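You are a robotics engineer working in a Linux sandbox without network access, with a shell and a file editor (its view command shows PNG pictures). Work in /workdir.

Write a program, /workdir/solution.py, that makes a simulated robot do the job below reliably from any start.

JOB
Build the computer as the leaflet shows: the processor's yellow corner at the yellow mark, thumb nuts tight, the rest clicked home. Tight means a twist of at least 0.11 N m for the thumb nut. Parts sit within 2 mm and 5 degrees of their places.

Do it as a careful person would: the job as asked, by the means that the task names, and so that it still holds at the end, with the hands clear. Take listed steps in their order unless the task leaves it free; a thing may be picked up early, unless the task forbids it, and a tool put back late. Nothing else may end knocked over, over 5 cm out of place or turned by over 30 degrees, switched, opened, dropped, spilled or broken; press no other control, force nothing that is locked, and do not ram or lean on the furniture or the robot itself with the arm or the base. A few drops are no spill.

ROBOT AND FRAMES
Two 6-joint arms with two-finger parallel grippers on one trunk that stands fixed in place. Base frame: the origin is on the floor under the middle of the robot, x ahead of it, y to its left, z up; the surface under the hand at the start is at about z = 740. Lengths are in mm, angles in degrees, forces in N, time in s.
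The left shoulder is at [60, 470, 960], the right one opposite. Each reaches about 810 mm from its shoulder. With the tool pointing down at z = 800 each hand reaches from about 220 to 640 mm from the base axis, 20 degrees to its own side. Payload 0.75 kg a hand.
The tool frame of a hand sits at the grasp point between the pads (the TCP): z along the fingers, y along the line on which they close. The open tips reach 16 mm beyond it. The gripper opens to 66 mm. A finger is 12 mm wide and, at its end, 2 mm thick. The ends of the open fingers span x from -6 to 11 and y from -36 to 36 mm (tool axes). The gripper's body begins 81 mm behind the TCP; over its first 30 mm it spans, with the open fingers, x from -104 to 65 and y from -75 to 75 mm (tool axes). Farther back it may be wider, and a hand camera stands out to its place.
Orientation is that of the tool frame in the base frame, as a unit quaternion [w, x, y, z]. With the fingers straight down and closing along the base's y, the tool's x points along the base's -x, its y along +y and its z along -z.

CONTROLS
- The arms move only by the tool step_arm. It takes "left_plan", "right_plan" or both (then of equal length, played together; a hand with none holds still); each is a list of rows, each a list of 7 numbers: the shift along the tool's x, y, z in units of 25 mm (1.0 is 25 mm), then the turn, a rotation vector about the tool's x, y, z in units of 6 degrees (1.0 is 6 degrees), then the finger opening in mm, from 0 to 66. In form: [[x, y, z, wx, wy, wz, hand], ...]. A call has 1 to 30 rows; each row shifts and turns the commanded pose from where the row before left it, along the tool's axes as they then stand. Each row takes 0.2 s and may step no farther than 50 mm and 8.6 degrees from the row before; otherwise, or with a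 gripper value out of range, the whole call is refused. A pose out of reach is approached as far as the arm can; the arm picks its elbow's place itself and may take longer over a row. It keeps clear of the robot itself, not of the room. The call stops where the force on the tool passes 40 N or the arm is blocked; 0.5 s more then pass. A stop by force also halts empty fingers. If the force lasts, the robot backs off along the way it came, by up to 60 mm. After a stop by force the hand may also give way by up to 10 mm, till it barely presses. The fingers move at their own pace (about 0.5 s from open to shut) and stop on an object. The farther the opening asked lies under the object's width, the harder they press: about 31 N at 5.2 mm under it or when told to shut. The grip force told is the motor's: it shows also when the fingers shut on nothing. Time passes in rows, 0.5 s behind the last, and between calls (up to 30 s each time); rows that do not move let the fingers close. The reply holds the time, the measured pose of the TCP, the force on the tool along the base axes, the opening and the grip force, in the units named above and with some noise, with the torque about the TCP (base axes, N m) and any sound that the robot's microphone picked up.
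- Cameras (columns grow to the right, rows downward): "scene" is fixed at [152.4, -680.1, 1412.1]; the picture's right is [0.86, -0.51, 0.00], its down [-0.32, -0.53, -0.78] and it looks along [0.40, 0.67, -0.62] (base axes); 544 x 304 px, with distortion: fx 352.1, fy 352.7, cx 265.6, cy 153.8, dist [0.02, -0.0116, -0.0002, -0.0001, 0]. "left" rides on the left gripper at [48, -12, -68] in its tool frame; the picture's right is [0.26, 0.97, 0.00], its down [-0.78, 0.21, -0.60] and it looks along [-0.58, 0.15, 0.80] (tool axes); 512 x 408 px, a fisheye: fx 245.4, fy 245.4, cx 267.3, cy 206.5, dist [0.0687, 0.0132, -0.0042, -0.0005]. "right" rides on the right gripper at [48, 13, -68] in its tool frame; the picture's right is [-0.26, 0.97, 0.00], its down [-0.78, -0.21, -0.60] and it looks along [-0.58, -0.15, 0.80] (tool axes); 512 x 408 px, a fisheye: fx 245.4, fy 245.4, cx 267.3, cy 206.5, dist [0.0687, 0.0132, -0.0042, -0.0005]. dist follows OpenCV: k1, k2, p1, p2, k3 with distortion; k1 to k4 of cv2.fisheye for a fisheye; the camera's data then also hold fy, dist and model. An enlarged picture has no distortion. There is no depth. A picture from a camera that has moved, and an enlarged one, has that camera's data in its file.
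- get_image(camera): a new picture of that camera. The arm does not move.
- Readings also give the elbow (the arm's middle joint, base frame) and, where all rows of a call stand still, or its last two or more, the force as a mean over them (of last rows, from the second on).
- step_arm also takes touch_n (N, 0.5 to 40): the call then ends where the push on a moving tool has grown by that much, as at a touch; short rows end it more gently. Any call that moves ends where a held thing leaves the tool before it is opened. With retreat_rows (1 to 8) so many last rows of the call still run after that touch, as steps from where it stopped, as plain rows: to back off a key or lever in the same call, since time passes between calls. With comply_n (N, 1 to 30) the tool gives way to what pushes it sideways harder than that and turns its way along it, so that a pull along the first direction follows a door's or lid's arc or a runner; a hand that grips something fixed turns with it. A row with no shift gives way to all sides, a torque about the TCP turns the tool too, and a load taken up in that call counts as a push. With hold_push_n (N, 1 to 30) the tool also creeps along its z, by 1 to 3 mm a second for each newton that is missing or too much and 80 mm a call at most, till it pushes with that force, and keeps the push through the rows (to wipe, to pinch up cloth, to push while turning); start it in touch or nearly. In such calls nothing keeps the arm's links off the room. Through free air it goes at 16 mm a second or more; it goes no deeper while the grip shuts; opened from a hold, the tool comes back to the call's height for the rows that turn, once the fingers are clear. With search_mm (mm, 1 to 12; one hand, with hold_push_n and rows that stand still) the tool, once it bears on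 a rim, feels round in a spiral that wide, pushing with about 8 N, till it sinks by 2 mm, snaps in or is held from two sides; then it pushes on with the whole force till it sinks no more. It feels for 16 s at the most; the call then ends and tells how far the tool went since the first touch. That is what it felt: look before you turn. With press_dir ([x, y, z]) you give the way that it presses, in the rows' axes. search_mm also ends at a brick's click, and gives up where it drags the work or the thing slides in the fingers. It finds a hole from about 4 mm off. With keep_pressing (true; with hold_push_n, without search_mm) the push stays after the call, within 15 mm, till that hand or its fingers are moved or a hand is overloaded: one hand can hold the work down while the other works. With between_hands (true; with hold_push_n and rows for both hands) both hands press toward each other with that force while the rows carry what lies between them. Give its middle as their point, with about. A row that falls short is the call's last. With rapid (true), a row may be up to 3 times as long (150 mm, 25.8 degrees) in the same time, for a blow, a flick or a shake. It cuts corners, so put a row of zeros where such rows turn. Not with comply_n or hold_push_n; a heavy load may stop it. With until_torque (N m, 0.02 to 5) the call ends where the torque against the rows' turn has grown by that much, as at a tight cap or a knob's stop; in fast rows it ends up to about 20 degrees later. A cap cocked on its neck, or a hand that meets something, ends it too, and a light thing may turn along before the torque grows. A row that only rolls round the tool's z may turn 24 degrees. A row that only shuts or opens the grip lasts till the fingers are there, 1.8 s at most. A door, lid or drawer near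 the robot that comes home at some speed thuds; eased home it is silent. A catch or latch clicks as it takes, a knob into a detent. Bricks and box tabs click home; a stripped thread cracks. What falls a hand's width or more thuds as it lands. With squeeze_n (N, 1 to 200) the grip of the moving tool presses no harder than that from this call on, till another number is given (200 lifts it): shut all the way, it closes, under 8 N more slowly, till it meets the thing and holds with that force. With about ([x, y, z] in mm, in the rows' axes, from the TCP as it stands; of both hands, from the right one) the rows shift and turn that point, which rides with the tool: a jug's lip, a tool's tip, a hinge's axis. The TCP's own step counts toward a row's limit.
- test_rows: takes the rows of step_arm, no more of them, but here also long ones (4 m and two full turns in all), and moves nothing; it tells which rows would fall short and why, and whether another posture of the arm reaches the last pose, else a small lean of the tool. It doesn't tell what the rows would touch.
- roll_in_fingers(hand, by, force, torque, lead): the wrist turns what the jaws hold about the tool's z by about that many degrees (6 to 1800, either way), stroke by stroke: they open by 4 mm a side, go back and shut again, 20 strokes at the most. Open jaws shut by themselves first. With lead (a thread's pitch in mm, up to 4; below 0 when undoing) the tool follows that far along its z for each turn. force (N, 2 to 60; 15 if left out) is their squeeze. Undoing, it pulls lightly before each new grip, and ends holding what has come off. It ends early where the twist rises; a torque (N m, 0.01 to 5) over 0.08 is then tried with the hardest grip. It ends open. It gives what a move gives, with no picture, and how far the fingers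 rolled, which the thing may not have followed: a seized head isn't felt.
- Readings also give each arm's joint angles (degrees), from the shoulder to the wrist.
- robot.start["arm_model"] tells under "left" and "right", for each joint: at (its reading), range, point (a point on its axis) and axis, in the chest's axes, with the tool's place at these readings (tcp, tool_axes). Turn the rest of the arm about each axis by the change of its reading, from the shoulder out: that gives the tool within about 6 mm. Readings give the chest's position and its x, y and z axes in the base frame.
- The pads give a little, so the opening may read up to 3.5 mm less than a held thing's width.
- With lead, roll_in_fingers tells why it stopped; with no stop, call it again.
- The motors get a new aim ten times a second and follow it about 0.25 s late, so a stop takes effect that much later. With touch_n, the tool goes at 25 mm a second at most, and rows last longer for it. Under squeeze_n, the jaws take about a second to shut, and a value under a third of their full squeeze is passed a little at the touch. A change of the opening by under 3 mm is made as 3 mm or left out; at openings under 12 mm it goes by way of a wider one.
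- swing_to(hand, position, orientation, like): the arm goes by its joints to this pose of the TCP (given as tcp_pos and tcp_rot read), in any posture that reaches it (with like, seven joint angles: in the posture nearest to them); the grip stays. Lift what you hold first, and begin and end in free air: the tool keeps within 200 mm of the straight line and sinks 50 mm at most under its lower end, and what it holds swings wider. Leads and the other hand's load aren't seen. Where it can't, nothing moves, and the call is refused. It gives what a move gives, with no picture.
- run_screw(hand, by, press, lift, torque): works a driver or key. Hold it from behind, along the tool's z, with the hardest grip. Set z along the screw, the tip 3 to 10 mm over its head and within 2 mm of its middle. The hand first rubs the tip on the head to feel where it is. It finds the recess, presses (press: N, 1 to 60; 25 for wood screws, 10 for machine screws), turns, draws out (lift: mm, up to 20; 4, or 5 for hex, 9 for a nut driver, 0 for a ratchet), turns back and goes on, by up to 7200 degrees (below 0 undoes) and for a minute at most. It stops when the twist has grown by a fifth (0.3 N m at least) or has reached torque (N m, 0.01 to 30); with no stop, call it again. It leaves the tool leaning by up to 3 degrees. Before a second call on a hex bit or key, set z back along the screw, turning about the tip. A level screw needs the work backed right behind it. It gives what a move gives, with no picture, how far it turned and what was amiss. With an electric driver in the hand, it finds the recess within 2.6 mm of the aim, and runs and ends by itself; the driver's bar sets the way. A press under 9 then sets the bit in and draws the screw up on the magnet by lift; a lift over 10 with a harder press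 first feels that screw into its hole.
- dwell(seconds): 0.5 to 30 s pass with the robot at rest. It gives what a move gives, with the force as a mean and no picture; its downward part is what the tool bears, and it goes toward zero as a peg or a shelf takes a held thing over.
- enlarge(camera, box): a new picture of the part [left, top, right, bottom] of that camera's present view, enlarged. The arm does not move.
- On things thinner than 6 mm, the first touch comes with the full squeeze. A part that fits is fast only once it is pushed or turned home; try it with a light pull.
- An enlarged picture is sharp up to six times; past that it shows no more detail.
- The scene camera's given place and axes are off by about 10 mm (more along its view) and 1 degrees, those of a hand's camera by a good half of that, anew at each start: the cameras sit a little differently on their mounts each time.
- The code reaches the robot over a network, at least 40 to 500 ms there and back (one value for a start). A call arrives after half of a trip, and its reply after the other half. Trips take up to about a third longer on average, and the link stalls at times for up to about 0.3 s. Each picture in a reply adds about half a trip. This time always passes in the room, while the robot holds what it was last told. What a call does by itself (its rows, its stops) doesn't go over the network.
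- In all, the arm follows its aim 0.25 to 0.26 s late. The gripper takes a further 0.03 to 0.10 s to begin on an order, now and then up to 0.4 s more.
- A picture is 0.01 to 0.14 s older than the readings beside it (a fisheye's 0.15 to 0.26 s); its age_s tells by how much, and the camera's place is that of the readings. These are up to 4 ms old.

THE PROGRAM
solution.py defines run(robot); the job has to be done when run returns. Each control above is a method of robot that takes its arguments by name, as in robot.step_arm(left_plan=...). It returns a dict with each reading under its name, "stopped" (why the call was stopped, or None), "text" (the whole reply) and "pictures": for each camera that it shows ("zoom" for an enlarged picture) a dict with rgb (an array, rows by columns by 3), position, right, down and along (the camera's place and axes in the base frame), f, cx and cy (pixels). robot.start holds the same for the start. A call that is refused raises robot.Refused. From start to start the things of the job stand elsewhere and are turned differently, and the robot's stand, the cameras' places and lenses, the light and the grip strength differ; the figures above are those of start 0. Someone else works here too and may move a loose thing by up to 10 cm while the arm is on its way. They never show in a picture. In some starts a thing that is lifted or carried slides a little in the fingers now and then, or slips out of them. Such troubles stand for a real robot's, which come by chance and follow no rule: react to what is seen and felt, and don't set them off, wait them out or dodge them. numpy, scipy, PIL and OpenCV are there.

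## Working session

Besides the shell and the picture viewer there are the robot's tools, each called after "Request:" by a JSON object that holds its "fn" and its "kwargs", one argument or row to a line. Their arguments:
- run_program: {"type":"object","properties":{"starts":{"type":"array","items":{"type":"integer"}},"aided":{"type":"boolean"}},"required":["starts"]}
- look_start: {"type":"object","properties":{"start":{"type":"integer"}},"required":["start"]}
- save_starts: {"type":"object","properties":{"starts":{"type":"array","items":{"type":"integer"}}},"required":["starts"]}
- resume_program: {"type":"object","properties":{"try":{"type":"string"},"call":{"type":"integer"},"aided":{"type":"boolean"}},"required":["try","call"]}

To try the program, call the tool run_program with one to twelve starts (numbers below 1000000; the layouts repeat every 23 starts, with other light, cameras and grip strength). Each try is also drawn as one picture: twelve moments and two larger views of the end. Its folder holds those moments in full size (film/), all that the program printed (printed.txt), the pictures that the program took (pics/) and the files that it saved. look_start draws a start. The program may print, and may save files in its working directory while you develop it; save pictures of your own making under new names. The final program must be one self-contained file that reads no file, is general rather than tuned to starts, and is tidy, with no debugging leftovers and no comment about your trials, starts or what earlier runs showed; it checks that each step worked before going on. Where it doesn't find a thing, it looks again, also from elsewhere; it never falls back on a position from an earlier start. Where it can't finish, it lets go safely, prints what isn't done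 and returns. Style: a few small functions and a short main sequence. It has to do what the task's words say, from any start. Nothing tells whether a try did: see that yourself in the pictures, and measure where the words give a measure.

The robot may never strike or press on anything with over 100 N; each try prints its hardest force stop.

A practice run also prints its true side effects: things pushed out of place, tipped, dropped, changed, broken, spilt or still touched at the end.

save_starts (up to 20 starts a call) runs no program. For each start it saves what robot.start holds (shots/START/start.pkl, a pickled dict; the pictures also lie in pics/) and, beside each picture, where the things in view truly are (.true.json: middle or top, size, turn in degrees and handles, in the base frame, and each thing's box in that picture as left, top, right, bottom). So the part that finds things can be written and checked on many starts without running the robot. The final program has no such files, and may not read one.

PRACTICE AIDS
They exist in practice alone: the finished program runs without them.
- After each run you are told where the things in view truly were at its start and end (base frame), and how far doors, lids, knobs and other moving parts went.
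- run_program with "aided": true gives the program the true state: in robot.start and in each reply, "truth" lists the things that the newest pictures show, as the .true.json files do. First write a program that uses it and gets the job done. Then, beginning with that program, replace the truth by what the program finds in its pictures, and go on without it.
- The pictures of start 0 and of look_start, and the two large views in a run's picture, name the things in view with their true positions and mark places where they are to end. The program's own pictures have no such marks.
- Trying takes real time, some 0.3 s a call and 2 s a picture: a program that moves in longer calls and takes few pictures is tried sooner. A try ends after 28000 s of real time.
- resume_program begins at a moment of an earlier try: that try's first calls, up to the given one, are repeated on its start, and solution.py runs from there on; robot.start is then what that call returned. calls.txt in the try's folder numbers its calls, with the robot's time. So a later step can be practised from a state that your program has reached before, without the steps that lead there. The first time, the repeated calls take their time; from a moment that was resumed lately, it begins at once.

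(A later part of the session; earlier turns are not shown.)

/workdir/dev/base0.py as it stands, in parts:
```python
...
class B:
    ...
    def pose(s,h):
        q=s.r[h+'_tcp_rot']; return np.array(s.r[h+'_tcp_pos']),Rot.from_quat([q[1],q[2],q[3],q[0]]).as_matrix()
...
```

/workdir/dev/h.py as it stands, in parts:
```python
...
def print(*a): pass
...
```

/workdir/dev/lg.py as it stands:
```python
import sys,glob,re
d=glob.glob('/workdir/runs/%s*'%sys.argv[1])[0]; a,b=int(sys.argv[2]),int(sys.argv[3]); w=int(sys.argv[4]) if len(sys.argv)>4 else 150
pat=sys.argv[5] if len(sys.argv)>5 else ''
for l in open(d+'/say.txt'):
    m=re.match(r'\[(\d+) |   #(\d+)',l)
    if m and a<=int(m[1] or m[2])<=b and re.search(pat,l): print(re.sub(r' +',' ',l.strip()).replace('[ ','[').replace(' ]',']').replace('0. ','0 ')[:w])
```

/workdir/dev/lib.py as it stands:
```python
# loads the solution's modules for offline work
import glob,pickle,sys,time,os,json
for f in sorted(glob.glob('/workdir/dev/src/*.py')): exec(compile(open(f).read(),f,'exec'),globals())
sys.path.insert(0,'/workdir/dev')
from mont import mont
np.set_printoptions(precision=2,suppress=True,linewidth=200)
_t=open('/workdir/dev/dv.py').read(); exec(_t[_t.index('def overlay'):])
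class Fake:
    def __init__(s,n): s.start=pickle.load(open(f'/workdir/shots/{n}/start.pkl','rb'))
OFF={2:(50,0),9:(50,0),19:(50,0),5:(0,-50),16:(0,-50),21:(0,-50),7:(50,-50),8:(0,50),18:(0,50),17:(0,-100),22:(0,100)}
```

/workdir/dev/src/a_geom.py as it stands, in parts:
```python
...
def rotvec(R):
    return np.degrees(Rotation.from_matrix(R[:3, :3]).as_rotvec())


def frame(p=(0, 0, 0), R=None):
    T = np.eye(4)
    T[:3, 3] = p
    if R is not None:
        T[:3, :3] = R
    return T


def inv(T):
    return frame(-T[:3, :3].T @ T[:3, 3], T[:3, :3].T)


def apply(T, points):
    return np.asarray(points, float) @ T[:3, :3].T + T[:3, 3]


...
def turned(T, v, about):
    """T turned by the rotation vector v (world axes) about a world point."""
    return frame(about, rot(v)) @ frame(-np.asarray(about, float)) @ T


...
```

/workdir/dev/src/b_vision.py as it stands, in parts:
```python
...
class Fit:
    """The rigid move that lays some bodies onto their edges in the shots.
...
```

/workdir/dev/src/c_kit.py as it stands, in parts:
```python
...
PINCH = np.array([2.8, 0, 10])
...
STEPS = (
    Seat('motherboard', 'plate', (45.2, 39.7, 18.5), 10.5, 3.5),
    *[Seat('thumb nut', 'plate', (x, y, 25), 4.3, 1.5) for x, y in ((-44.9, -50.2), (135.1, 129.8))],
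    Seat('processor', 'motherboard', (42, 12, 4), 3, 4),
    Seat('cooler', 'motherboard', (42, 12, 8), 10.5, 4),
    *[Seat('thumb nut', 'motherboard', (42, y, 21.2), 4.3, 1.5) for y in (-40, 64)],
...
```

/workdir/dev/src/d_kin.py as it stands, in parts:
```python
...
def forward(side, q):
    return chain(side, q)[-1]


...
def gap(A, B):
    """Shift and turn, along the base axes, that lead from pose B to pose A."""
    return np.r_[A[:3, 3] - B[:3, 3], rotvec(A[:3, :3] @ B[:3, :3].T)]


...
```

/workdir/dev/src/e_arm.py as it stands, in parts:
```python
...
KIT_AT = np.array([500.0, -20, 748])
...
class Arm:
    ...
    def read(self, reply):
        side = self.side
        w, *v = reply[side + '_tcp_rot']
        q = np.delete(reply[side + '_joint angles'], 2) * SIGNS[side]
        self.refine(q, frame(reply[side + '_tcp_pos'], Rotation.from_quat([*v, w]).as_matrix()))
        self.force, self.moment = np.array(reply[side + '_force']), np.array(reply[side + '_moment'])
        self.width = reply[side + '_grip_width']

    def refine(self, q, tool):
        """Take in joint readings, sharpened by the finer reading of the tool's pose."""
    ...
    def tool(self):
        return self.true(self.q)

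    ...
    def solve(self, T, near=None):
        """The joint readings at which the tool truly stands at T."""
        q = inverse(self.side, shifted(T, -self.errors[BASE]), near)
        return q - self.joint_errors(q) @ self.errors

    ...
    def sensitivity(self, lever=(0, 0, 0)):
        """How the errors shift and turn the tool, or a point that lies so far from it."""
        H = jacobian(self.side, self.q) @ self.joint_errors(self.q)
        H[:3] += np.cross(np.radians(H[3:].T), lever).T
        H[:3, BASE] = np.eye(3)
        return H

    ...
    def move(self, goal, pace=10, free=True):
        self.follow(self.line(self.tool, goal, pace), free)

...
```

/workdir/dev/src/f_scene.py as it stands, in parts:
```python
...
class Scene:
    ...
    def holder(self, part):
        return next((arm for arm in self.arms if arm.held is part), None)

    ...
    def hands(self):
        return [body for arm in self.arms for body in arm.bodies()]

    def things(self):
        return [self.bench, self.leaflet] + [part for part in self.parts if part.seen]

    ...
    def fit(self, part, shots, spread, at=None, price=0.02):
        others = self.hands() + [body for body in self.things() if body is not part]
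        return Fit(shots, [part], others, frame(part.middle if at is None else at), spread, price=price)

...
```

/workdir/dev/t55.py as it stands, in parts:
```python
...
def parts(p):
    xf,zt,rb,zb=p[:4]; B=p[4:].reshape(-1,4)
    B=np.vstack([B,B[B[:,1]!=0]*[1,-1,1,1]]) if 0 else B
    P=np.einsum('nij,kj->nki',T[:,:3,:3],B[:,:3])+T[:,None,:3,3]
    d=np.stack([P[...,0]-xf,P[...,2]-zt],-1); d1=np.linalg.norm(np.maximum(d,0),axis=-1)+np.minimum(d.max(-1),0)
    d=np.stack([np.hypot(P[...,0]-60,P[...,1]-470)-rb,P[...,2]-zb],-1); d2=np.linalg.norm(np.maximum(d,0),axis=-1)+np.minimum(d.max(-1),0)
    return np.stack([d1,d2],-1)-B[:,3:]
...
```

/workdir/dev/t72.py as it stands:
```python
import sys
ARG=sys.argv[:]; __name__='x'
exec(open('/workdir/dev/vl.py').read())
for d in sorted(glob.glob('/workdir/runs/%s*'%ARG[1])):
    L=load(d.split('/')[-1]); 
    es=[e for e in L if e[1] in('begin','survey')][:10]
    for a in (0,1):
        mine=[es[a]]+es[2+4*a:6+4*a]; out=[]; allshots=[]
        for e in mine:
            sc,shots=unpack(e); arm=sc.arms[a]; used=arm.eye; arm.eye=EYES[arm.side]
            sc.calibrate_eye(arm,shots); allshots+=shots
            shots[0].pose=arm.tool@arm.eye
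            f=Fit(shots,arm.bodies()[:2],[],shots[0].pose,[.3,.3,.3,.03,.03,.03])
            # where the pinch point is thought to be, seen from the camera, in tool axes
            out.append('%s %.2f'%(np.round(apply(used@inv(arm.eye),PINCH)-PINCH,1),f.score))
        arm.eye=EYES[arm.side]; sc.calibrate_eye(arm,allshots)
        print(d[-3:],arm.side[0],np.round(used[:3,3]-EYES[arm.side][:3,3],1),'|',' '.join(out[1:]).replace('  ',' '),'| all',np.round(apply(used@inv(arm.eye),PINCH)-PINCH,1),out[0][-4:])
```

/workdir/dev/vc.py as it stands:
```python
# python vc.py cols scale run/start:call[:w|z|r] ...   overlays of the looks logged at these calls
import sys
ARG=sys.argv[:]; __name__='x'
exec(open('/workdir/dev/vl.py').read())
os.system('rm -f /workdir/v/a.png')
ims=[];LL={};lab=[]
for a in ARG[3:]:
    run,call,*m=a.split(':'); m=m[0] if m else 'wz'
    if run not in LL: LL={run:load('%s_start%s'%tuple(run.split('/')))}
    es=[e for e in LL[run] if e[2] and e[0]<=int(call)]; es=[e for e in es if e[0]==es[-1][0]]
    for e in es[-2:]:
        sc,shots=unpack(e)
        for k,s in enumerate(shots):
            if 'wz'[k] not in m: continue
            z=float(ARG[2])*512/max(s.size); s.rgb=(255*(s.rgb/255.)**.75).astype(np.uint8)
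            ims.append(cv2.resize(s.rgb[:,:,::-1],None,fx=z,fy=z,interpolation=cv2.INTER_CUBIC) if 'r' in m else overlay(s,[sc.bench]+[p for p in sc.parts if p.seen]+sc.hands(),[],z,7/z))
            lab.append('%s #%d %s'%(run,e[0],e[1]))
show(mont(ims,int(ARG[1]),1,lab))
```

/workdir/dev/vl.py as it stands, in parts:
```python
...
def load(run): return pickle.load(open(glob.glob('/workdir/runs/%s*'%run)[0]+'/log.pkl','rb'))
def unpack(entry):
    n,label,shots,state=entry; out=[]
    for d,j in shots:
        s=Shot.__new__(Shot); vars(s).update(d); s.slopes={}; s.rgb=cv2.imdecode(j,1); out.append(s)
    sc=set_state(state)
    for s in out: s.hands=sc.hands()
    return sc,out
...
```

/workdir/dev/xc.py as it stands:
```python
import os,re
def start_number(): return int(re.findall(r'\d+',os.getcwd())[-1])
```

```bash
cd /workdir/dev; sed -i '/^def print(\*a): pass$/d' h.py; echo "def print(*a): pass" >> xc.py; python t72.py 045
```

```text
207 l [-6.4 -0.2 -4.4] | [-0.  0.  0.1] 0.89 [ 0.1 0. -0.2] 0.99 [-0. 0. -0.] 0.87 [ 2.3 -3.5 -8.1] 0.89 | all [ 0.   0.  -0.1] 0.96
207 r [-2.1 -2.4  7.7] | [0. 0. 0.1] 0.92 [ 0.1 -0.2 -0.4] 0.96 [ 0.1 -0.  0. ] 0.97 [ 0.2 -0.2 -0.4] 0.95 | all [ 0.1 -0.1 -0.2] 0.91
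211 l [-3.8 -0.8 -3.9] | [-0.1 -0.  0.1] 0.99 [ 0.  0. -0.1] 0.99 [-0. -0. 0.] 0.97 [ 2.3 -3.4 -7.9] 0.88 | all [-0.  0. -0.] 0.94
211 r [-2.3 -2.8  8.1] | [-4.4 3.1 11.5] 0.89 [-4.3 3. 11.2] 0.95 [-4.3 3.1 11.4] 0.95 [-4.3 3. 11.2] 0.94 | all [-4.3  3.1 11.3] 0.85
213 l [-0.  -7.5 -1. ] | [ 0. -0. 0.] 0.99 [ 0.  0.1 -0.1] 0.94 [ 0. 0. -0.] 0.93 [ 0.  0. -0.1] 0.97 | all [ 0.   0.  -0.1] 0.96
213 r [-2.7  2.5 -5.6] | [ 0. -0. 0.] 0.95 [ 0.1 -0.1 -0.2] 0.98 [-0. -0. 0.] 0.99 [ 0. -0.1 -0.1] 0.99 | all [ 0.  -0.  -0.1] 0.91
216 l [-11.8   3.8   9.8] | [-0.  0.  0.1] 0.99 [-0.  0.1 -0. ] 0.99 [-0. 0. 0.] 0.88 [ 0.  0.1 -0.1] 0.91 | all [ 0.  0. -0.] 0.94
216 r [-2.4  2.7  0.1] | [ 0. -0.  0.1] 0.96 [ 0.1 -0.2 -0.4] 0.97 [ 0. -0. -0.] 0.98 [ 0. -0.1 -0.3] 0.97 | all [ 0.  -0.1 -0.1] 0.91
218 l [-4.6 -0.4 -3.3] | [-0. -0.  0.1] 0.97 [ 0.1 0.1 -0.2] 0.99 [-0. -0.  0.1] 0.91 [ 2.4 -3.5 -8.1] 0.89 | all [ 0.  0. -0.] 0.95
218 r [-3.   4.3  2.4] | [-0.  0.  0.1] 0.93 [ 0.1 -0.2 -0.3] 0.98 [ 0. -0. 0.] 0.97 [ 0.1 -0.1 -0.3] 0.98 | all [ 0.1 -0.1 -0.1] 0.88
219 l [ 2.8  7.4 -6.6] | [ 0. -0. 0.] 0.96 [ 0.  0.1 -0.1] 0.99 [-0. -0. 0.] 0.99 [ 0. -0. -0.2] 0.88 | all [ 0.  0. -0.] 0.98
219 r [12.3 -1.7 -8.8] | [-0. 0. -0.] 0.83 [ 0. -0.1 -0.4] 0.97 [ 0.  0. -0.2] 0.93 [ 0.1 -0.1 -0.4] 0.97 | all [ 0.  -0.1 -0.3] 0.92
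220 l [-5.6  7.2 -2.8] | [ 0.1 -0.1 -0. ] 0.95 [ 0.2 0.1 -0.3] 0.96 [ 0.1 -0.1 -0. ] 0.92 [ 0.1 0.1 -0.3] 0.91 | all [ 0.1 -0.  -0.1] 0.88
220 r [-1.9 -4.4  4.6] | [ 0. -0. 0.] 0.91 [ 0. -0.1 -0.2] 0.94 [ 0. -0. -0.] 0.93 [ 0. -0.1 -0.1] 0.95 | all [ 0.  -0.1 -0.1] 0.89
222 l [-4.1  2.4 -2.8] | [-0. -0.  0.1] 1.00 [ 0.1 0. -0.1] 0.98 [ 0. -0. 0.] 0.94 [ 2.6 -3.6 -8.6] 0.88 | all [ 0. -0. -0.] 0.96
222 r [-5.   3.   0.8] | [-0. 0. 0.] 0.98 [ 0.1 -0. -0.3] 0.98 [-0. 0. -0.] 0.98 [-0. -0. -0.2] 1.00 | all [ 0.  -0.  -0.1] 0.84
223 l [ 4.3 -2.4 -1.7] | [-0. -0. -0.] 0.97 [ 0.  0.1 -0.1] 0.95 [-0. -0. -0.1] 0.95 [ 0.1 0.1 -0.3] 0.93 | all [ 0.   0.  -0.2] 0.93
223 r [ 0.9 -7.1 -1.6] | [-0.  0.  0.1] 0.86 [ 0.2 -0.3 -0.6] 0.93 [ 0.  0.1 -0.1] 0.91 [ 0.1 -0.2 -0.6] 0.90 | all [ 0.1 -0.1 -0.3] 0.90
225 l [-4.4 -0.6 -7.2] | [-0. -0. 0.] 0.93 [ 0.1 0. -0.2] 1.00 [-0. -0.  0.1] 0.90 [ 2.4 -3.4 -8.1] 0.83 | all [ 0.  0. -0.] 0.98
225 r [-8.  -6.9  2.5] | [0. 0. 0.1] 0.89 [ 0.1 -0.2 -0.3] 0.97 [ 0.1 -0. -0. ] 0.98 [ 0.1 -0.2 -0.3] 0.94 | all [ 0.1 -0.1 -0.1] 0.89
226 l [11.1  3.8 -4.3] | [ 0. -0. 0.] 0.96 [ 0.1 0.1 -0.2] 0.96 [ 0. -0. 0.] 0.99 [ 0.  0.1 -0.1] 0.94 | all [-0.  0. -0.] 0.92
226 r [ 3.  -0.8  1.5] | [-0.  0.  0.2] 0.93 [ 0.1 -0.2 -0.4] 0.98 [0. 0. 0.] 0.95 [ 0. -0.1 -0.2] 0.98 | all [ 0.  -0.1 -0.1] 0.89
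228 l [-2.7 -1.5  5. ] | [-0. -0.  0.1] 1.00 [ 0.  0.1 -0.1] 0.98 [-0. -0.1 0.1] 0.92 [ 0.  0.1 -0.1] 0.93 | all [ 0.   0.  -0.1] 0.99
228 r [-8.2 -0.9  9. ] | [ 0. -0. 0.] 0.92 [ 0.1 -0.2 -0.3] 0.93 [ 0. -0. -0.] 0.97 [ 0.1 -0.1 -0.3] 0.93 | all [ 0.1 -0.1 -0.1] 0.91
```

```bash
cd /workdir/dev; python lg.py 045_start225 53 200 150 'sight|peck|slide|TROU' | head -30; echo; python lg.py 045_start216 45 200 150 'sight|peck|slide|TROU|grip|INST' | head -30; python vc.py 4 0.6 045/225:62 045/225:95 045/216:66 045/216:100
```

```text
[62 145s] slide 0.11 None
[62 145s] sight False [False, True] [4.82 -5.35 54.19 -1.4 -1.56 -0.19] [0.1 0 0.05 -0 -0.04 -0.]
[73 163s] slide 0.1 None
[73 163s] sight False [np.False_, True] [8.45 -5.93 41.14 -1.99 -2.11 0.65] [0.1 -0 0.05 -0 -0.04 -0.]
[84 180s] slide 0.11 None
[84 180s] sight False [np.False_, True] [7.91 -5.46 39.56 -1.8 -2.16 0.45] [0.1 -0 0.05 -0 -0.04 -0.]
[95 196s] slide 0.11 None
[95 196s] sight False [np.False_, True] [7.24 -4.77 38.39 -1.47 -2.23 0.12] [0.1 -0 0.05 -0 -0.04 -0.]
[103 212s] peck 0 [-0.36 1.46 38.82 0.58 0.24 -0.39] [-1.1 0.5 4.3]
[108 220s] peck 1 [0.25 2.8 38.47 0.54 0.72 0.83] [-1.7 3.1 4.4]
[113 227s] peck 2 [2.6 3.23 37.36 0.36 -0.36 0.55] [9.2 -1.8 6.3]
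[116 232s] peck 3 [-14.91 -2.32 -3.39 1.64 3.08 -1.77] [-14.1 6.8 2.9]
[123 238s] slide 0.59 None
[123 238s] sight True [False, True] [-17.12 -2.87 2.82 0.13 6.77 -1.69] [2.25 0.36 -1.56 1.64 -3.85 -0.17]
[131 252s] slide 0.59 None
[131 252s] sight True [False, True] [-16.79 -3.32 3.4 0.94 6.11 -1.29] [2.43 0.55 -2.25 1.76 -7.85 -0.43]
[142 269s] slide 0.62 None
[142 269s] sight True [False, True] [-9.01 -2.43 9.74 2.5 7.4 -0.4] [3.71 0.69 -2.09 -0.26 -14.46 -0.42]
[153 286s] slide 0.51 None
[153 286s] sight True [False, True] [-0.42 0.84 10.35 0.78 0.91 -0.27] [5.26 1.11 -1.68 -0.63 -15.73 -0.54]
[162 300s] slide 0.55 None
[162 300s] sight True [False, True] [-0.09 0.74 16.82 -0.08 -0.16 0.02] [5.77 0.49 -2.07 -0.59 -15.69 -0.6]
[184 328s] peck 4 [-16.22 -23.74 7.78 -1.59 -2.32 -0.26] [-0.9 -1.2 -0.4]
[192 339s] peck 5 [-4.25 -4.62 5.44 -1.23 0.84 -3.36] [-18.2 -0.7 15.9]

[53 135s] gripped 23.8 [0.11 0.59 0.55 -0.19 -0.11 0.3] [0.6 -0.5 3.1]
[63 154s] slide 0.61 None
[63 154s] sight True [False, True] [3.25 -0.21 35.2 0.34 -2.22 0.86] [-0.86 0.56 -0.31 -0.47 2.08 -0.34]
[71 167s] slide 0.46 None
[71 167s] sight True [False, True] [1.52 8.89 0.52 1. 0.68 -0.05] [-0.05 0.08 -0.59 -0.27 1.73 -0.32]
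[79 180s] slide 0.44 None
[79 180s] sight True [np.False_, True] [-1.19 0.59 15.86 0.03 0.19 0.08] [0.25 0.03 -0.7 -0.29 1.72 -0.3]
[87 195s] peck 0 [-1.16 0.47 -0.56 0.48 0.62 -0.19] [-3.1 3.5 -2.]
[94 201s] slide 0.5 None
[94 201s] sight True [False, True] [-3.06 -1.61 3.54 0.31 0.27 -0.43] [0.37 -1.89 -3.82 -0.22 2.29 -0.45]
[101 215s] peck 1 [-0.4 -0.15 3.01 -1.22 -1.5 1.01] [4.5 -3.2 -0.4]
[108 221s] slide 0.49 None
[108 221s] sight True [False, True] [-0.23 -1.01 4.35 -1.87 -1.73 0.92] [-0.03 -0.84 -4.14 0.41 2.51 -0.28]
[118 239s] peck 2 [0.97 -1.21 3.71 -0.55 -0.48 0.42] [0.2 -0.7 3.7]
[125 246s] slide 0.49 None
[125 246s] sight True [False, True] [0.81 -1.38 3.88 -0.86 -0.76 0.36] [0.1 -0.54 -4.09 0.8 2.62 -0.23]
[132 260s] peck 3 [1.62 -1.22 3.78 -0.59 -0.53 0.06] [2.7 -3.1 1.7]
[139 267s] slide 0.48 None
[139 267s] sight True [False, True] [1. -0.92 3.42 -0.66 -0.51 0.13] [0.42 -0.22 -3.87 0.93 2.57 -0.23]
[147 280s] slide 0.48 None
[147 280s] sight True [False, True] [0.1 0.91 16.11 -0.09 -0.16 -0.05] [0.15 -0.81 -4.35 1.01 2.63 -0.14]
[155 294s] peck 4 [1.68 -0.32 5.55 -1.58 -1.93 -0.18] [-0.7 0.2 -1.2]
[170 312s] peck 5 [1.22 -0.24 4.4 -0.26 -0.29 -0.21] [4.6 -4.4 0.1]
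[177 318s] slide 0.49 None
[177 318s] sight True [False, True] [0.4 -0.4 3.63 0.09 0.23 0.04] [-0.11 -0.16 -3.88 0.86 2.21 -0.14]
[187 336s] peck 6 [-0.68 -1.19 3.67 -0.62 -0.76 1.23] [3.3 -1.9 -3.2]
[194 342s] slide 0.48 None
[194 342s] sight True [False, True] [-1.05 -1.08 3.64 -0.65 -0.47 1.04] [-0.26 0.03 -3.66 0.95 1.96 0.06]
```

View /workdir/v/a.png

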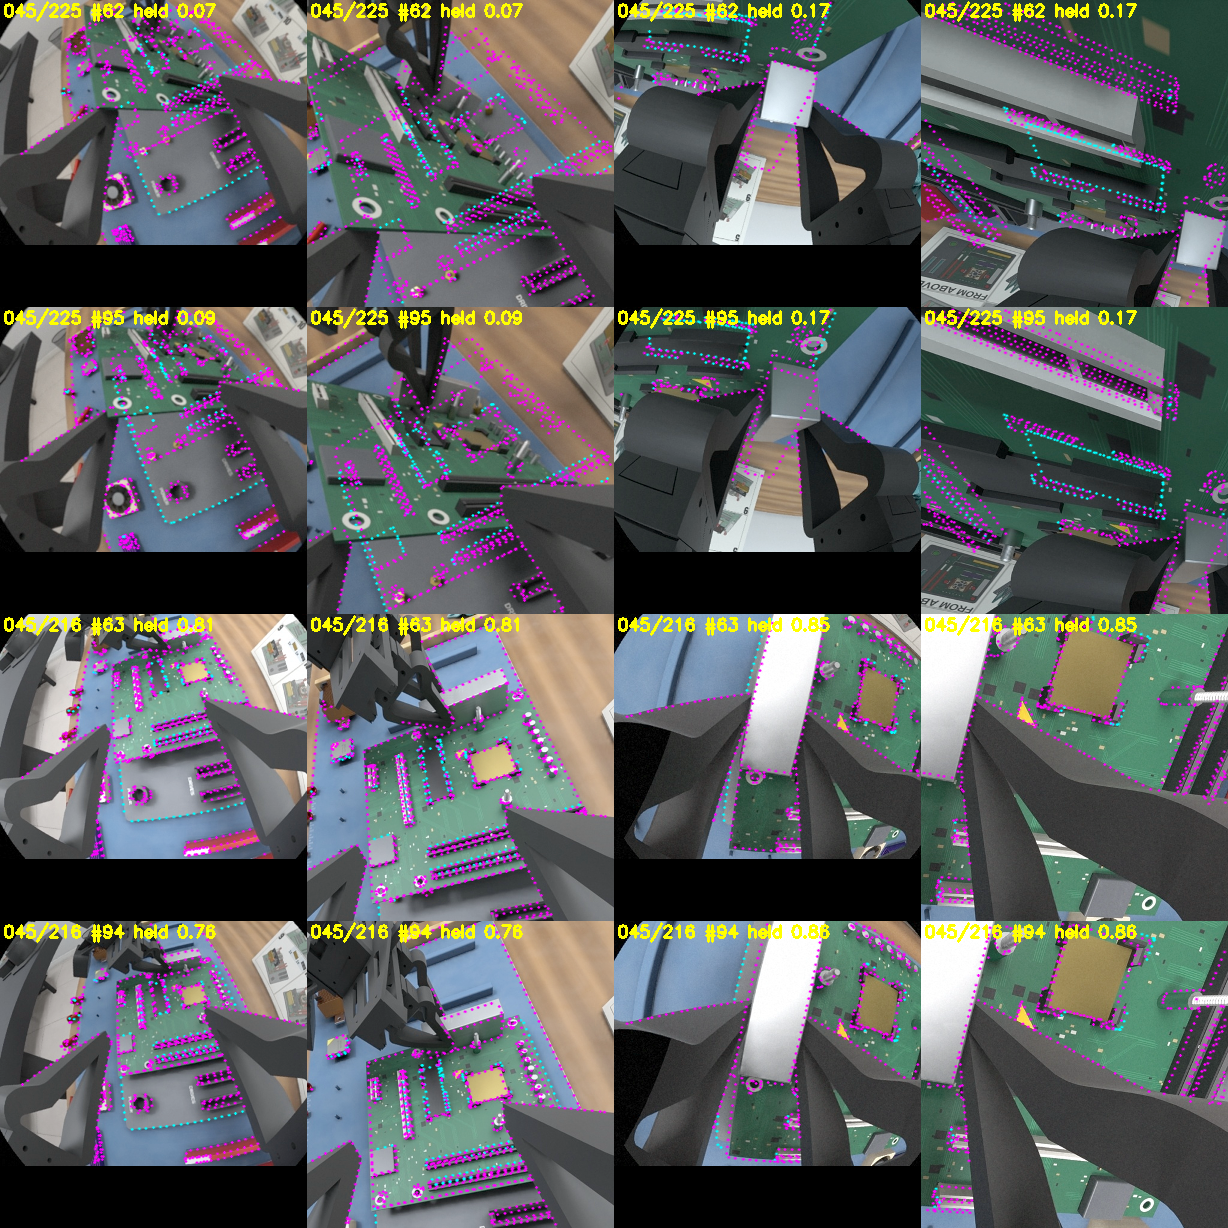

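```bash
cd /workdir/dev; cat > t73.py <<'EOF'
import sys
ARG=sys.argv[:]; __name__='x'
exec(open('/workdir/dev/vl.py').read())
L=load('045_start216')
es=[e for e in L if e[1].startswith('held') and e[0]<1400]
for e in es[0::2][:14]+es[0::2][-60:-56]:
    sc,shots=unpack(e); b=sc.parts[1]
    if not sc.holder(b): continue
    goal=sc.goal(STEPS[0]); f=sc.fit(b,shots,[4,4,4,1,1,1])
    print(e[0],gap(b.pose,goal),'| free',gap(f.move@b.pose,goal),round(f.score,2),'tool',sc.arms[0].tool[:3,3].round(1))
L=load('045_start225')
es=[e for e in L if e[1].startswith('held') and e[0]<125]
for w,o in zip(es[0::2],es[1::2]):
    sc,shots=unpack(o); _,ws=unpack(w); b=sc.parts[1]; arm=sc.holder(b); p0=arm.tool@inv(arm.grasp.meant); pinch=apply(arm.tool,PINCH); out=[]
    for a in range(-80,81,20):
        b.pose=turned(p0,a*arm.tool[:3,1],pinch)
        f=sc.fit(b,shots,np.array([3,1,3,1,8,1.]),pinch,0.008)
        out.append('%d:%.2f/%.0f'%(a,f.score,rotvec(f.move@b.pose@inv(p0))@arm.tool[:3,1]))
    print(w[0],*out)
EOF
python t73.py; python lg.py 045_start216 200 1400 150 'TROU|DONE|INST|build|STEP' | head -20
```

```text
63 [ 3.25 -0.1  35.    0.38 -2.33  0.82] | free [ 3.28 -1.14 36.12  0.41 -2.36  0.81] 0.79 tool [ 50.3 128.4  76.4]
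71 [ 1.93  8.97  0.59  0.72  0.33 -0.37] | free [ 1.72 11.79  3.3   2.63 -1.16 -1.15] 0.31 tool [ 51.8 136.7  42.2]
79 [-1.34  0.61 16.2  -0.27  0.19 -0.21] | free [-1.33  3.06 18.24  1.49 -1.88 -1.38] 0.32 tool [ 49.  128.7  56. ]
94 [-3.05 -2.9   5.3   0.27  0.02 -0.49] | free [-2.83 -6.9  10.9   0.33  0.04 -0.49] 0.75 tool [ 48.1 124.5  41. ]
108 [-0.21 -2.93  6.94 -1.94 -2.    0.85] | free [-0.09 -6.04 11.13 -1.95 -2.    0.86] 0.78 tool [ 47.9 126.8  38.4]
125 [ 0.8  -3.31  6.49 -0.95 -1.05  0.29] | free [ 0.87 -6.25 10.51 -0.98 -1.03  0.3 ] 0.77 tool [ 50.3 126.3  39.5]
139 [ 0.98 -2.81  5.97 -0.76 -0.8   0.06] | free [ 1.05 -5.7   9.91 -0.8  -0.78  0.07] 0.77 tool [ 51.2 127.   39.5]
147 [ 0.11 -1.16 18.74 -0.19 -0.43 -0.11] | free [ 0.24 -4.62 23.14 -0.24 -0.39 -0.1 ] 0.79 tool [ 50.4 128.   52.6]
177 [ 0.4  -2.26  6.12 -0.01 -0.06 -0.03] | free [ 0.49 -4.88  9.67 -0.06 -0.02 -0.01] 0.77 tool [ 50.4 127.3  40.7]
194 [-1.05 -2.85  6.02 -0.75 -0.76  0.96] | free [-0.95 -5.64  9.81 -0.81 -0.77  0.96] 0.76 tool [ 47.  127.1  39.9]
209 [ 3.1  -3.4   5.97 -0.7  -0.69  0.45] | free [ 3.1  -6.36 10.05 -0.74 -0.69  0.44] 0.77 tool [ 52.  126.3  39.7]
217 [-0.55  0.34 17.31 -0.12 -0.04  0.16] | free [-0.45 -2.93 21.53 -0.18 -0.04  0.16] 0.77 tool [ 48.7 129.   51.1]
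226 [ 0.56 -1.65 18.12  0.28 -0.26 -0.15] | free [ 0.62 -4.37 21.58  0.26 -0.27 -0.16] 0.76 tool [ 50.  127.3  52.7]
247 [ 1.25 -2.73  6.24 -0.94 -0.93  0.46] | free [ 1.28 -5.44  9.93 -1.   -0.91  0.48] 0.77 tool [ 50.1 127.1  39.3]
63 [ 3.25 -0.1  35.    0.38 -2.33  0.82] | free [ 3.28 -1.14 36.12  0.41 -2.36  0.81] 0.79 tool [ 50.3 128.4  76.4]
71 [ 1.93  8.97  0.59  0.72  0.33 -0.37] | free [ 1.72 11.79  3.3   2.63 -1.16 -1.15] 0.31 tool [ 51.8 136.7  42.2]
79 [-1.34  0.61 16.2  -0.27  0.19 -0.21] | free [-1.33  3.06 18.24  1.49 -1.88 -1.38] 0.32 tool [ 49.  128.7  56. ]
62 -80:0.21/-76 -60:0.22/-53 -40:0.19/-52 -20:0.24/-14 0:0.20/5 20:0.18/26 40:0.72/50 60:0.72/50 80:0.40/93
73 -80:0.19/-84 -60:0.16/-54 -40:0.15/-44 -20:0.17/-20 0:0.16/-7 20:0.20/29 40:0.24/38 60:0.20/57 80:0.34/93
84 -80:0.24/-85 -60:0.14/-58 -40:0.16/-41 -20:0.17/-19 0:0.17/-8 20:0.20/28 40:0.26/38 60:0.19/57 80:0.42/94
95 -80:0.20/-81 -60:0.14/-58 -40:0.17/-39 -20:0.13/-23 0:0.16/-7 20:0.16/30 40:0.25/36 60:0.18/59 80:0.43/93
123 -80:0.35/-81 -60:0.30/-53 -40:0.39/-31 -20:0.69/4 0:0.78/4 20:0.42/3 40:0.25/23 60:0.23/59 80:0.32/94
[370 603s] TROUBLE the motherboard does not go into its place
[381 625s] build 0.77 [0.93 0.15 -0.38 0.02 0.03 0.12] [0.69 0.36 0 0 0 0.04]
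[383 628s] build 0.76 [0.17 -0.04 -0.32 0.01 0.02 -0.03] [0.78 0.34 0 0 0 0.]
[383 628s] INSTALL motherboard left 1.43 [4.78 87.73 20.71 -172.63 0.29 -47.72] 30.92 9.253558578672184
[387 634s] build 0.47 [-0.87 0.3 -0.3 -0 0.04 0.05] [0.78 0.34 0 0 0 0.]
[721 1090s] TROUBLE the motherboard does not go into its place
[731 1106s] build 0.79 [-0.41 -0.22 0.28 -0.08 -0.06 -0.1] [0.27 0.4 0 0 0 -0.11]
[733 1109s] build 0.79 [0.06 0.03 0.11 -0.1 -0.06 0.04] [0.29 0.52 0 0 0 -0.07]
[733 1109s] INSTALL motherboard left 2.09 [4.19 87.82 20.57 -165.39 0.09 -70.46] 46.15 13.748873067891537
[737 1115s] build 0.66 [-0.96 0.02 0.05 -0.01 0.02 0.1] [-0.34 0.56 0 0 0 -0.04]
[1077 1563s] TROUBLE the motherboard does not go into its place
[1087 1580s] build 0.81 [-0.29 -0.17 0.2 -0.1 -0.06 0.41] [-0.68 0.21 0 0 0 0.36]
[1089 1582s] build 0.81 [0.03 -0.01 0.2 -0.07 -0.05 0.07] [-0.68 0.25 0 0 0 0.41]
[1089 1582s] INSTALL motherboard left 3.15 [4.21 87.88 20.51 -164.35 -0.65 -73.] 47.9 13.875939179892931
[1093 1590s] build 0.65 [-0.78 0.86 -0.18 0 0.03 0.17] [-1.21 0.9 0 0 0 0.51]
[1162 1697s] DONE motherboard True False [0.02 1.48 -2.19 0.29 -0.07 -0.03]
[1162 1697s] STEP 0 True wall 2166 cpu 304
[1187 1752s] build 0.72 [1.95 0.14 -0.97 -0.07 0.05 -0.46] [-25.29 40.83 0 0 0 5.16]
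[1189 1755s] build 0.73 [-0.24 -0.01 -0.59 -0.05 0.03 0.03] [-25.49 40.89 0 0 0 5.2]
[1199 1786s] INSTALL thumb nut right 1.26 [-10.06 0 39.91 155.88 -0 90.] 60.0 21.013695602952602
```

```bash
cd /workdir/runs; for d in 04[2-5]_start*; do f=$d/say.txt; [ -f $f ] || continue; a=$(grep -m1 "INSTALL motherboard" $f | sed 's/.*INSTALL motherboard//; s/  */ /g' | cut -c1-45); [ -n "$a" ] || continue; b=$(awk '/INSTALL motherboard/{f=1} f&&/sight/{print; exit}' $f | sed 's/.*\] \[/[/; s/  */ /g'); n=$(awk '/INSTALL motherboard/{f=1} f&&/peck/{n++} /STEP 0/{print n; exit}' $f); echo "$d $a | $b | pecks $n"; done
```

```text
042_start162  left 0.23 [ 11.21 88.1 24.76 0. 160. 0. ] 20 | [-1.08 0.69 1.83 0.01 -0.34 0.18] | pecks 2
042_start163  left 0.42 [ 5.24 88.1 22.52 175.73 -0. 38.96 | [-0.53 0. -0.23 0. 0.05 0. ] | pecks 72
042_start164  left 0.21 [ 12.12 88.1 24.51 0. 165. 0. ] 15 | [ 0.59 0.09 1.06 0.59 -0.34 -0.06] | pecks 2
042_start165  left 0.19 [ 6.71 88.1 23.06 178.46 -0. 23.49 | [-1.69 0.08 0.61 -0.28 -0.07 0.24] | pecks 1
042_start166  left 0.39 [ 5.24 88.1 22.52 175.73 -0. 38.96 | [-1.01 0.29 1.79 -0.35 -0.34 0.07] | pecks 1
042_start168  left 1.05 [ 6.14 88.1 23.62 0. 130. 0. ] 50. | [-1.75 0.52 6.53 -0.55 -0.69 -0.35] | pecks 5
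042_start169  left 0.12 [ 13.02 88.1 24.13 0. 170. 0. ] 10 | [-0.81 -0.23 -1.42 -0.1 0.31 -0.06] | pecks 1
042_start171  left 0.19 [ 12.12 88.1 24.51 0. 165. 0. ] 15 | [-2.21 -0.44 0.58 0.3 0.03 0.33] | pecks 1
042_start175  left 0.22 [ 12.12 88.1 24.51 0. 165. 0. ] 15 | [-1.33 -0.1 1.07 -0.95 -1.39 -0.18] | pecks 1
042_start178  left 1.22 [ -3.09 88.1 24.12 0. 135. 0. ] 45 | [-1.53 0.72 0.71 -0.21 -0.17 0.06] | pecks 4
042_start181  left 0.18 [ 12.12 88.1 24.51 0. 165. 0. ] 15 | [-0.47 -0.37 -1.08 -1.3 -2.17 -0.48] | pecks 2
042_start183  left 0.02 [ 14.8 88.1 23. 0. 180. 0. ] 0.0 1 | [ -0.76 0.21 2.32 -0.84 -18.98 -1.45] | pecks 13
044_start165  left 0.19 [ 6.71 88.1 23.06 178.46 -0. 23.49 | [-0.06 0.79 3.49 -4.43 2.21 -0.22] | pecks 1
044_start169  left 0.12 [ 13.02 88.1 24.13 0. 170. 0. ] 10 | [-1.21 -1.99 -0.8 -0.6 0.1 -0.45] | pecks 1
044_start23  left 0.22 [ 12.12 88.1 24.51 0. 165. 0. ] 15 | [ 0. -0.2 0.99 -0.05 -0.79 -0.04] | pecks 1
045_start207  left 0.22 [ 12.12 88.1 24.51 0. 165. 0. ] 15 | [-1.41 -0.29 1.01 -0.3 0.2 -0.16] | pecks 1
045_start211  left 0.19 [ 6.71 88.1 23.06 178.46 -0. 23.49 | [ -1.8 -0.06 1.54 -1.25 -17.23 -0.48] | pecks 2
045_start213  left 0.18 [ 12.12 88.1 24.51 0. 165. 0. ] 15 | [ 0.1 0.61 3.83 -4.75 0.58 -0.51] | pecks 1
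045_start216  left 0.44 [ 4.58 88.1 22.09 173.87 -0. 46.59 | [-0.86 0.56 -0.31 -0.47 2.08 -0.34] | pecks 50
045_start218  left 0.19 [ 12.12 88.1 24.51 0. 165. 0. ] 15 | [-0.65 -0.03 1.01 -1.94 -1.33 -0.57] | pecks 2
045_start219  left 0.21 [ 12.12 88.1 24.51 0. 165. 0. ] 15 | [-0.82 0.25 -1.44 -2.32 -0.06 -0.42] | pecks 1
045_start220  left 0.23 [ 11.21 88.1 24.76 0. 160. 0. ] 20 | [-2.09 -0.91 1.75 0.28 -7.66 -0.36] | pecks 1
045_start222  left 0.19 [ 12.12 88.1 24.51 0. 165. 0. ] 15 | [-0.83 0.51 3.17 -4.31 -0.91 0.09] | pecks 3
045_start223  left 0.43 [ 4.58 88.1 22.09 173.87 -0. 46.59 | [ 1.2 3.75 2.87 0.1 -0.31 0.09] | pecks 1
045_start225  left 0.09 [ 13.92 88.1 23.62 0. 175. 0. ] 5. | [ 0.1 0. 0.05 -0. -0.04 -0. ] | pecks 17
045_start226  left 0.42 [ 4.58 88.1 22.09 173.87 -0. 46.59 | [-1.46 0.77 0.8 -0.19 -0.93 -0.21] | pecks 1
045_start228  left 0.32 [ 5.95 88.1 22.85 177.27 -0. 31.26 | [ 0.67 0.77 1.34 0.43 -3.52 0.63] | pecks 5
```

```bash
cd /workdir/dev; cat > t74.py <<'EOF'
import sys
ARG=sys.argv[:]; __name__='x'
exec(open('/workdir/dev/vl.py').read())
L=load('045_start216')
es=[e for e in L if e[1].startswith(('held','pick')) and e[0]<130]
for e in es:
    sc,shots=unpack(e); arm=sc.arms[0]
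    print(e[0],e[1],arm.errors[:11].round(1),arm.errors[11:].round(1),'nominal',(forward('left',arm.q)[:3,3]-KIT_AT).round(1),arm.tool[:3,3].round(1))
EOF
python t74.py; python lg.py 045_start216 55 80 150; python vc.py 4 0.6 045/216:71 045/216:79
```

```text
47 pick [   0.8    0.2   -0.5   -3.    -0.1    2.    -0.    -0.3 -551.5   24.3 -748.8] [-0.1  0.  -0.   0.  -0.1  0. ] nominal [105.8 368.5  82.1] [ 56.9 374.8  81.2]
51 pick [   0.7    0.2   -0.4   -3.    -0.     2.     0.    -0.3 -550.7   24.5 -748.7] [-0.1  0.  -0.   0.  -0.   0. ] nominal [104.4 370.9  56. ] [ 55.3 377.5  54.7]
63 held 0.81 [   0.7    0.2   -0.4   -3.    -0.     2.     0.    -0.3 -550.7   24.5 -748.7] [-0.  0. -0.  0. -0.  0.] nominal [100.6 123.1  79.8] [ 50.3 128.4  76.4]
63 held 0.85 [   0.7    0.2   -0.4   -3.    -0.     2.     0.    -0.3 -550.7   24.5 -748.7] [-0.  0. -0.  0. -0.  0.] nominal [100.6 123.1  79.8] [ 50.3 128.4  76.4]
71 held 0.30 [   1.1    0.1   -0.1   -3.    -0.2    2.3    4.9   -1.  -551.    22.7 -748.8] [ 0.4  0.5  0.1  0.6 -0.3  0.1] nominal [ 99.2 123.4  59.2] [ 51.8 136.7  42.2]
71 held 0.86 [   1.1    0.1   -0.1   -3.    -0.2    2.3    4.9   -1.  -551.    22.7 -748.8] [ 0.4  0.5  0.1  0.6 -0.3  0.1] nominal [ 99.2 123.4  59.2] [ 51.8 136.7  42.2]
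79 held 0.32 [   1.1    0.1   -0.1   -3.    -0.2    2.3    4.9   -1.  -551.    22.7 -748.8] [ 0.3  0.3  0.1  0.4 -0.2  0.1] nominal [ 96.7 116.7  71.5] [ 49.  128.7  56. ]
79 held 0.86 [   1.1    0.1   -0.1   -3.    -0.2    2.3    4.9   -1.  -551.    22.7 -748.8] [ 0.3  0.3  0.1  0.4 -0.2  0.1] nominal [ 96.7 116.7  71.5] [ 49.  128.7  56. ]
94 held 0.76 [   1.1   -0.1    0.1   -3.    -0.3    2.3    4.8   -1.2 -550.2   22.5 -749.2] [-0.   0.1 -0.1  0.1 -0.4  0. ] nominal [ 97.2 117.9  52.7] [ 48.1 124.5  41. ]
94 held 0.86 [   1.1   -0.1    0.1   -3.    -0.3    2.3    4.8   -1.2 -550.2   22.5 -749.2] [-0.   0.1 -0.1  0.1 -0.4  0. ] nominal [ 97.2 117.9  52.7] [ 48.1 124.5  41. ]
108 held 0.79 [   1.1   -0.1    0.1   -3.    -0.3    2.3    4.8   -1.2 -550.2   22.5 -749.2] [-0.   0.  -0.   0.  -0.1  0. ] nominal [ 97.5 119.   50. ] [ 47.9 126.8  38.4]
108 held 0.86 [   1.1   -0.1    0.1   -3.    -0.3    2.3    4.8   -1.2 -550.2   22.5 -749.2] [-0.   0.  -0.   0.  -0.1  0. ] nominal [ 97.5 119.   50. ] [ 47.9 126.8  38.4]
125 held 0.78 [   1.1   -0.1    0.1   -3.    -0.3    2.3    4.8   -1.2 -550.2   22.5 -749.2] [-0.  0. -0.  0. -0.  0.] nominal [100.1 118.7  51.2] [ 50.3 126.3  39.5]
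125 held 0.86 [   1.1   -0.1    0.1   -3.    -0.3    2.3    4.8   -1.2 -550.2   22.5 -749.2] [-0.  0. -0.  0. -0.  0.] nominal [100.1 118.7  51.2] [ 50.3 126.3  39.5]
[63 154s] slide 0.61 None
[63 154s] sight True [False, True] [3.25 -0.21 35.2 0.34 -2.22 0.86] [-0.86 0.56 -0.31 -0.47 2.08 -0.34]
[65 163s] settled True [-0.71 -0.19 -0.15 0.05 -0.14 -0.14]
[71 167s] slide 0.46 None
[71 167s] sight True [False, True] [1.52 8.89 0.52 1. 0.68 -0.05] [-0.05 0.08 -0.59 -0.27 1.73 -0.32]
[73 176s] settled True [-0.29 0.37 0.7 -0.09 0.04 0.05]
[79 180s] slide 0.44 None
[79 180s] sight True [np.False_, True] [-1.19 0.59 15.86 0.03 0.19 0.08] [0.25 0.03 -0.7 -0.29 1.72 -0.3]
```

View /workdir/v/a.png

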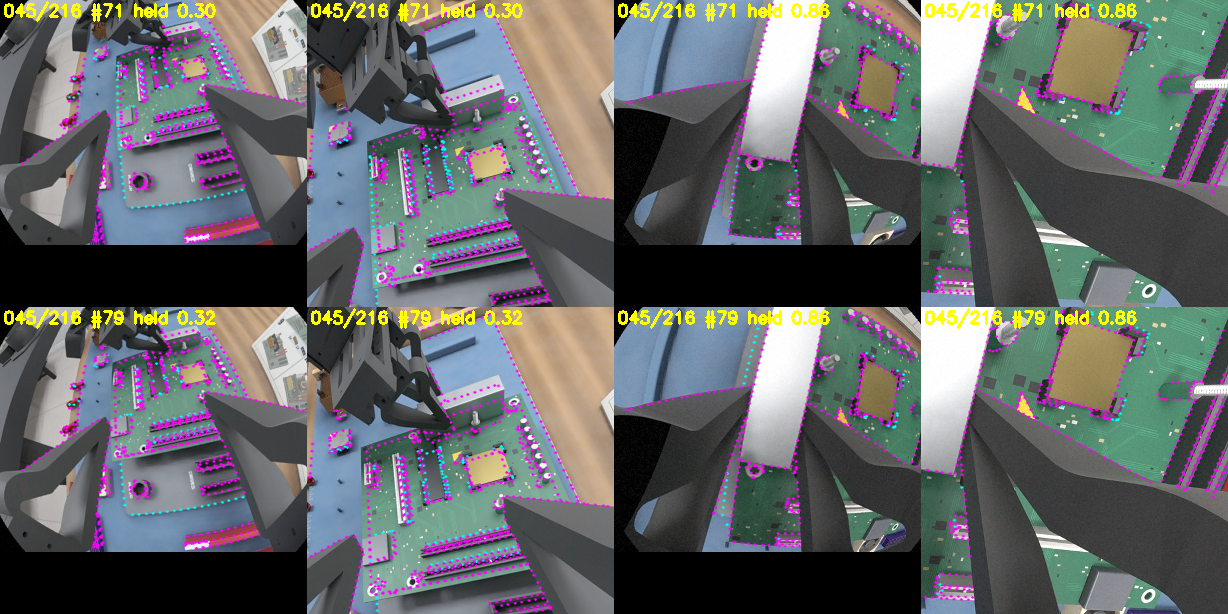

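```bash
cd /workdir/dev; cat > t75.py <<'EOF'
# replay of the first locate of logged looks, starting from the arm's state at its previous look
import sys
ARG=sys.argv[:]; __name__='x'
exec(open('/workdir/dev/vl.py').read())
def say(*a): pass
rows=[]
for run in ARG[1:]:
    L=load('%s_start%s'%tuple(run.split('/'))); prev={}
    L=[e for e in L if e[2]]
    for e in L[:260]:
        sc,shots=unpack(e)
        s=[s for s in shots if s.model=='fisheye'][-1:]
        if not s: continue
        a=int(np.argmin([np.linalg.norm(s[0].pose[:3,3]-(arm.tool@arm.eye)[:3,3]) for arm in sc.arms])); arm=sc.arms[a]
        now=arm.tool; key=(a,e[0]); state=(arm.errors.copy(),arm.doubt.copy(),arm.q.copy(),e[0])
        if a in prev and prev[a][3]!=e[0]:
            q=arm.q; arm.errors,arm.doubt,arm.q,_=prev[a]; arm.refine(q,forward(arm.side,q))
            if arm.held: arm.held.pose=arm.tool@inv(arm.grasp.pose)
            s[0].pose=arm.tool@arm.eye
            marks=sc.marks(); others=sc.hands()+[b for b in sc.things() if b not in marks]
            for widen in (1.3,3):
                H,tool=arm.sensitivity(),arm.tool; C=H@arm.doubt@H.T+np.diag([1,1,1,.1,.1,.1])
                fit=Fit(s,marks,others,frame(tool[:3,3]),widen*np.linalg.cholesky(C))
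                m=gap(inv(fit.move)@tool,tool); d2=m@np.linalg.solve(C,m)
                found=fit.score>.45 and fit.count>60
                rows.append((run,e[0],e[1][:5],widen,fit.score,fit.count,d2,np.linalg.norm(m[:3]),np.sqrt(np.linalg.eigvalsh(fit.doubt[:3,:3]).max()),found))
                if found: break
        prev[a]=state
R=np.array([r[3:] for r in rows],float)
ok=R[:,-1]>0
for w in (1.3,3):
    k=ok&(R[:,0]==w); print('widen',w,'found',k.sum(),'not',(~ok&(R[:,0]==w)).sum())
    if k.any():
        for j,n in enumerate(('score','count','d2','mm','sd')): print('  ',n,np.percentile(R[k,j+1],[1,5,25,50,75,95,99]).round(2))
for r in rows:
    if r[-1] and (r[3]==3 or r[6]>15 or r[5]<150): print(*[round(x,2) if isinstance(x,float) else x for x in r])
EOF
time python t75.py 045/216 045/228 042/163 | cut -c1-120 | head -70
```

```text
widen 1.3 found 577 not 106
   score [0.49 0.52 0.66 0.72 0.76 0.85 0.95]
   count [  62.    102.    336.    678.   1035.   1413.6  1679.96]
   d2 [0.09 0.19 0.53 1.11 1.97 5.37 8.82]
   mm [0.19 0.28 0.55 0.87 1.32 2.62 3.48]
   sd [0.09 0.13 0.35 0.5  0.77 1.14 1.5 ]
widen 3 found 2 not 104
   score [0.47 0.48 0.53 0.58 0.64 0.68 0.69]
   count [ 67.43  73.15 101.75 137.5  173.25 201.85 207.57]
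   d2 [40.59 40.81 41.91 43.29 44.67 45.77 45.99]
   mm [3.95 4.1  4.87 5.84 6.81 7.58 7.73]
   sd [1.17 1.25 1.68 2.23 2.77 3.2  3.28]
045/216 418 held  1.3 0.91 72 3.96 2.29 1.56 True
045/216 427 held  1.3 0.91 68 0.69 0.73 1.48 True
045/216 489 held  1.3 0.9 62 3.0 1.93 1.48 True
045/216 508 held  1.3 0.94 75 0.85 0.74 1.5 True
045/216 517 held  1.3 0.94 65 0.85 0.88 1.47 True
045/216 727 held  1.3 0.82 62 4.53 2.95 1.34 True
045/216 749 held  1.3 0.93 81 0.76 0.91 1.52 True
045/216 759 held  1.3 0.93 68 0.71 0.91 1.49 True
045/216 1105 held  1.3 0.91 71 0.48 0.55 1.46 True
045/216 1143 held  1.3 0.94 73 2.49 1.58 1.45 True
045/216 1153 held  1.3 0.85 85 2.22 1.82 1.51 True
045/216 1331 study 1.3 0.59 721 25.05 5.95 0.65 True
045/216 1343 study 3 0.47 209 40.53 3.91 1.14 True
045/216 1692 study 1.3 0.61 118 2.84 1.84 0.74 True
045/228 62 held  1.3 0.69 66 2.58 2.15 1.27 True
045/228 72 held  1.3 0.84 71 0.32 0.53 1.15 True
045/228 144 held  1.3 0.95 62 0.24 0.47 1.11 True
045/228 152 held  1.3 0.93 65 0.32 0.41 1.12 True
045/228 160 held  1.3 0.99 63 0.19 0.32 1.1 True
045/228 185 held  1.3 0.75 89 1.56 1.24 0.74 True
045/228 297 pick 1.3 0.51 61 2.57 1.71 1.49 True
045/228 1147 study 1.3 0.74 103 5.84 2.5 1.06 True
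042/163 56 held  1.3 0.68 85 0.32 0.26 1.51 True
042/163 440 held  1.3 0.81 67 1.01 1.28 1.54 True
042/163 454 held  1.3 0.79 76 0.21 0.54 1.51 True
042/163 511 pick 1.3 0.85 116 0.57 0.59 1.14 True
042/163 552 pick 1.3 0.84 123 0.19 0.36 1.15 True
042/163 559 held  1.3 0.76 62 0.11 0.33 1.5 True
042/163 580 held  1.3 0.94 61 0.35 0.83 1.42 True
042/163 595 held  1.3 0.94 102 0.2 0.44 1.4 True
042/163 611 held  1.3 0.99 104 0.18 0.35 1.4 True
042/163 626 held  1.3 0.98 104 0.14 0.31 1.4 True
042/163 651 held  1.3 0.97 102 0.07 0.07 1.4 True
042/163 701 held  1.3 0.96 75 0.23 0.57 1.4 True
042/163 795 pick 1.3 0.49 126 5.26 2.72 0.97 True
042/163 799 pick 1.3 0.53 68 3.89 2.15 1.02 True
042/163 1128 held  3 0.7 66 46.04 7.77 3.31 True
042/163 1290 pick 1.3 0.58 69 1.97 1.5 1.03 True
042/163 1742 pick 1.3 0.6 125 8.55 3.6 0.92 True
042/163 1746 pick 1.3 0.63 63 1.33 1.25 1.06 True
042/163 1761 held  1.3 0.95 61 1.41 1.79 0.99 True
real	3m45.210s
user	6m8.556s
sys	0m5.388s
```

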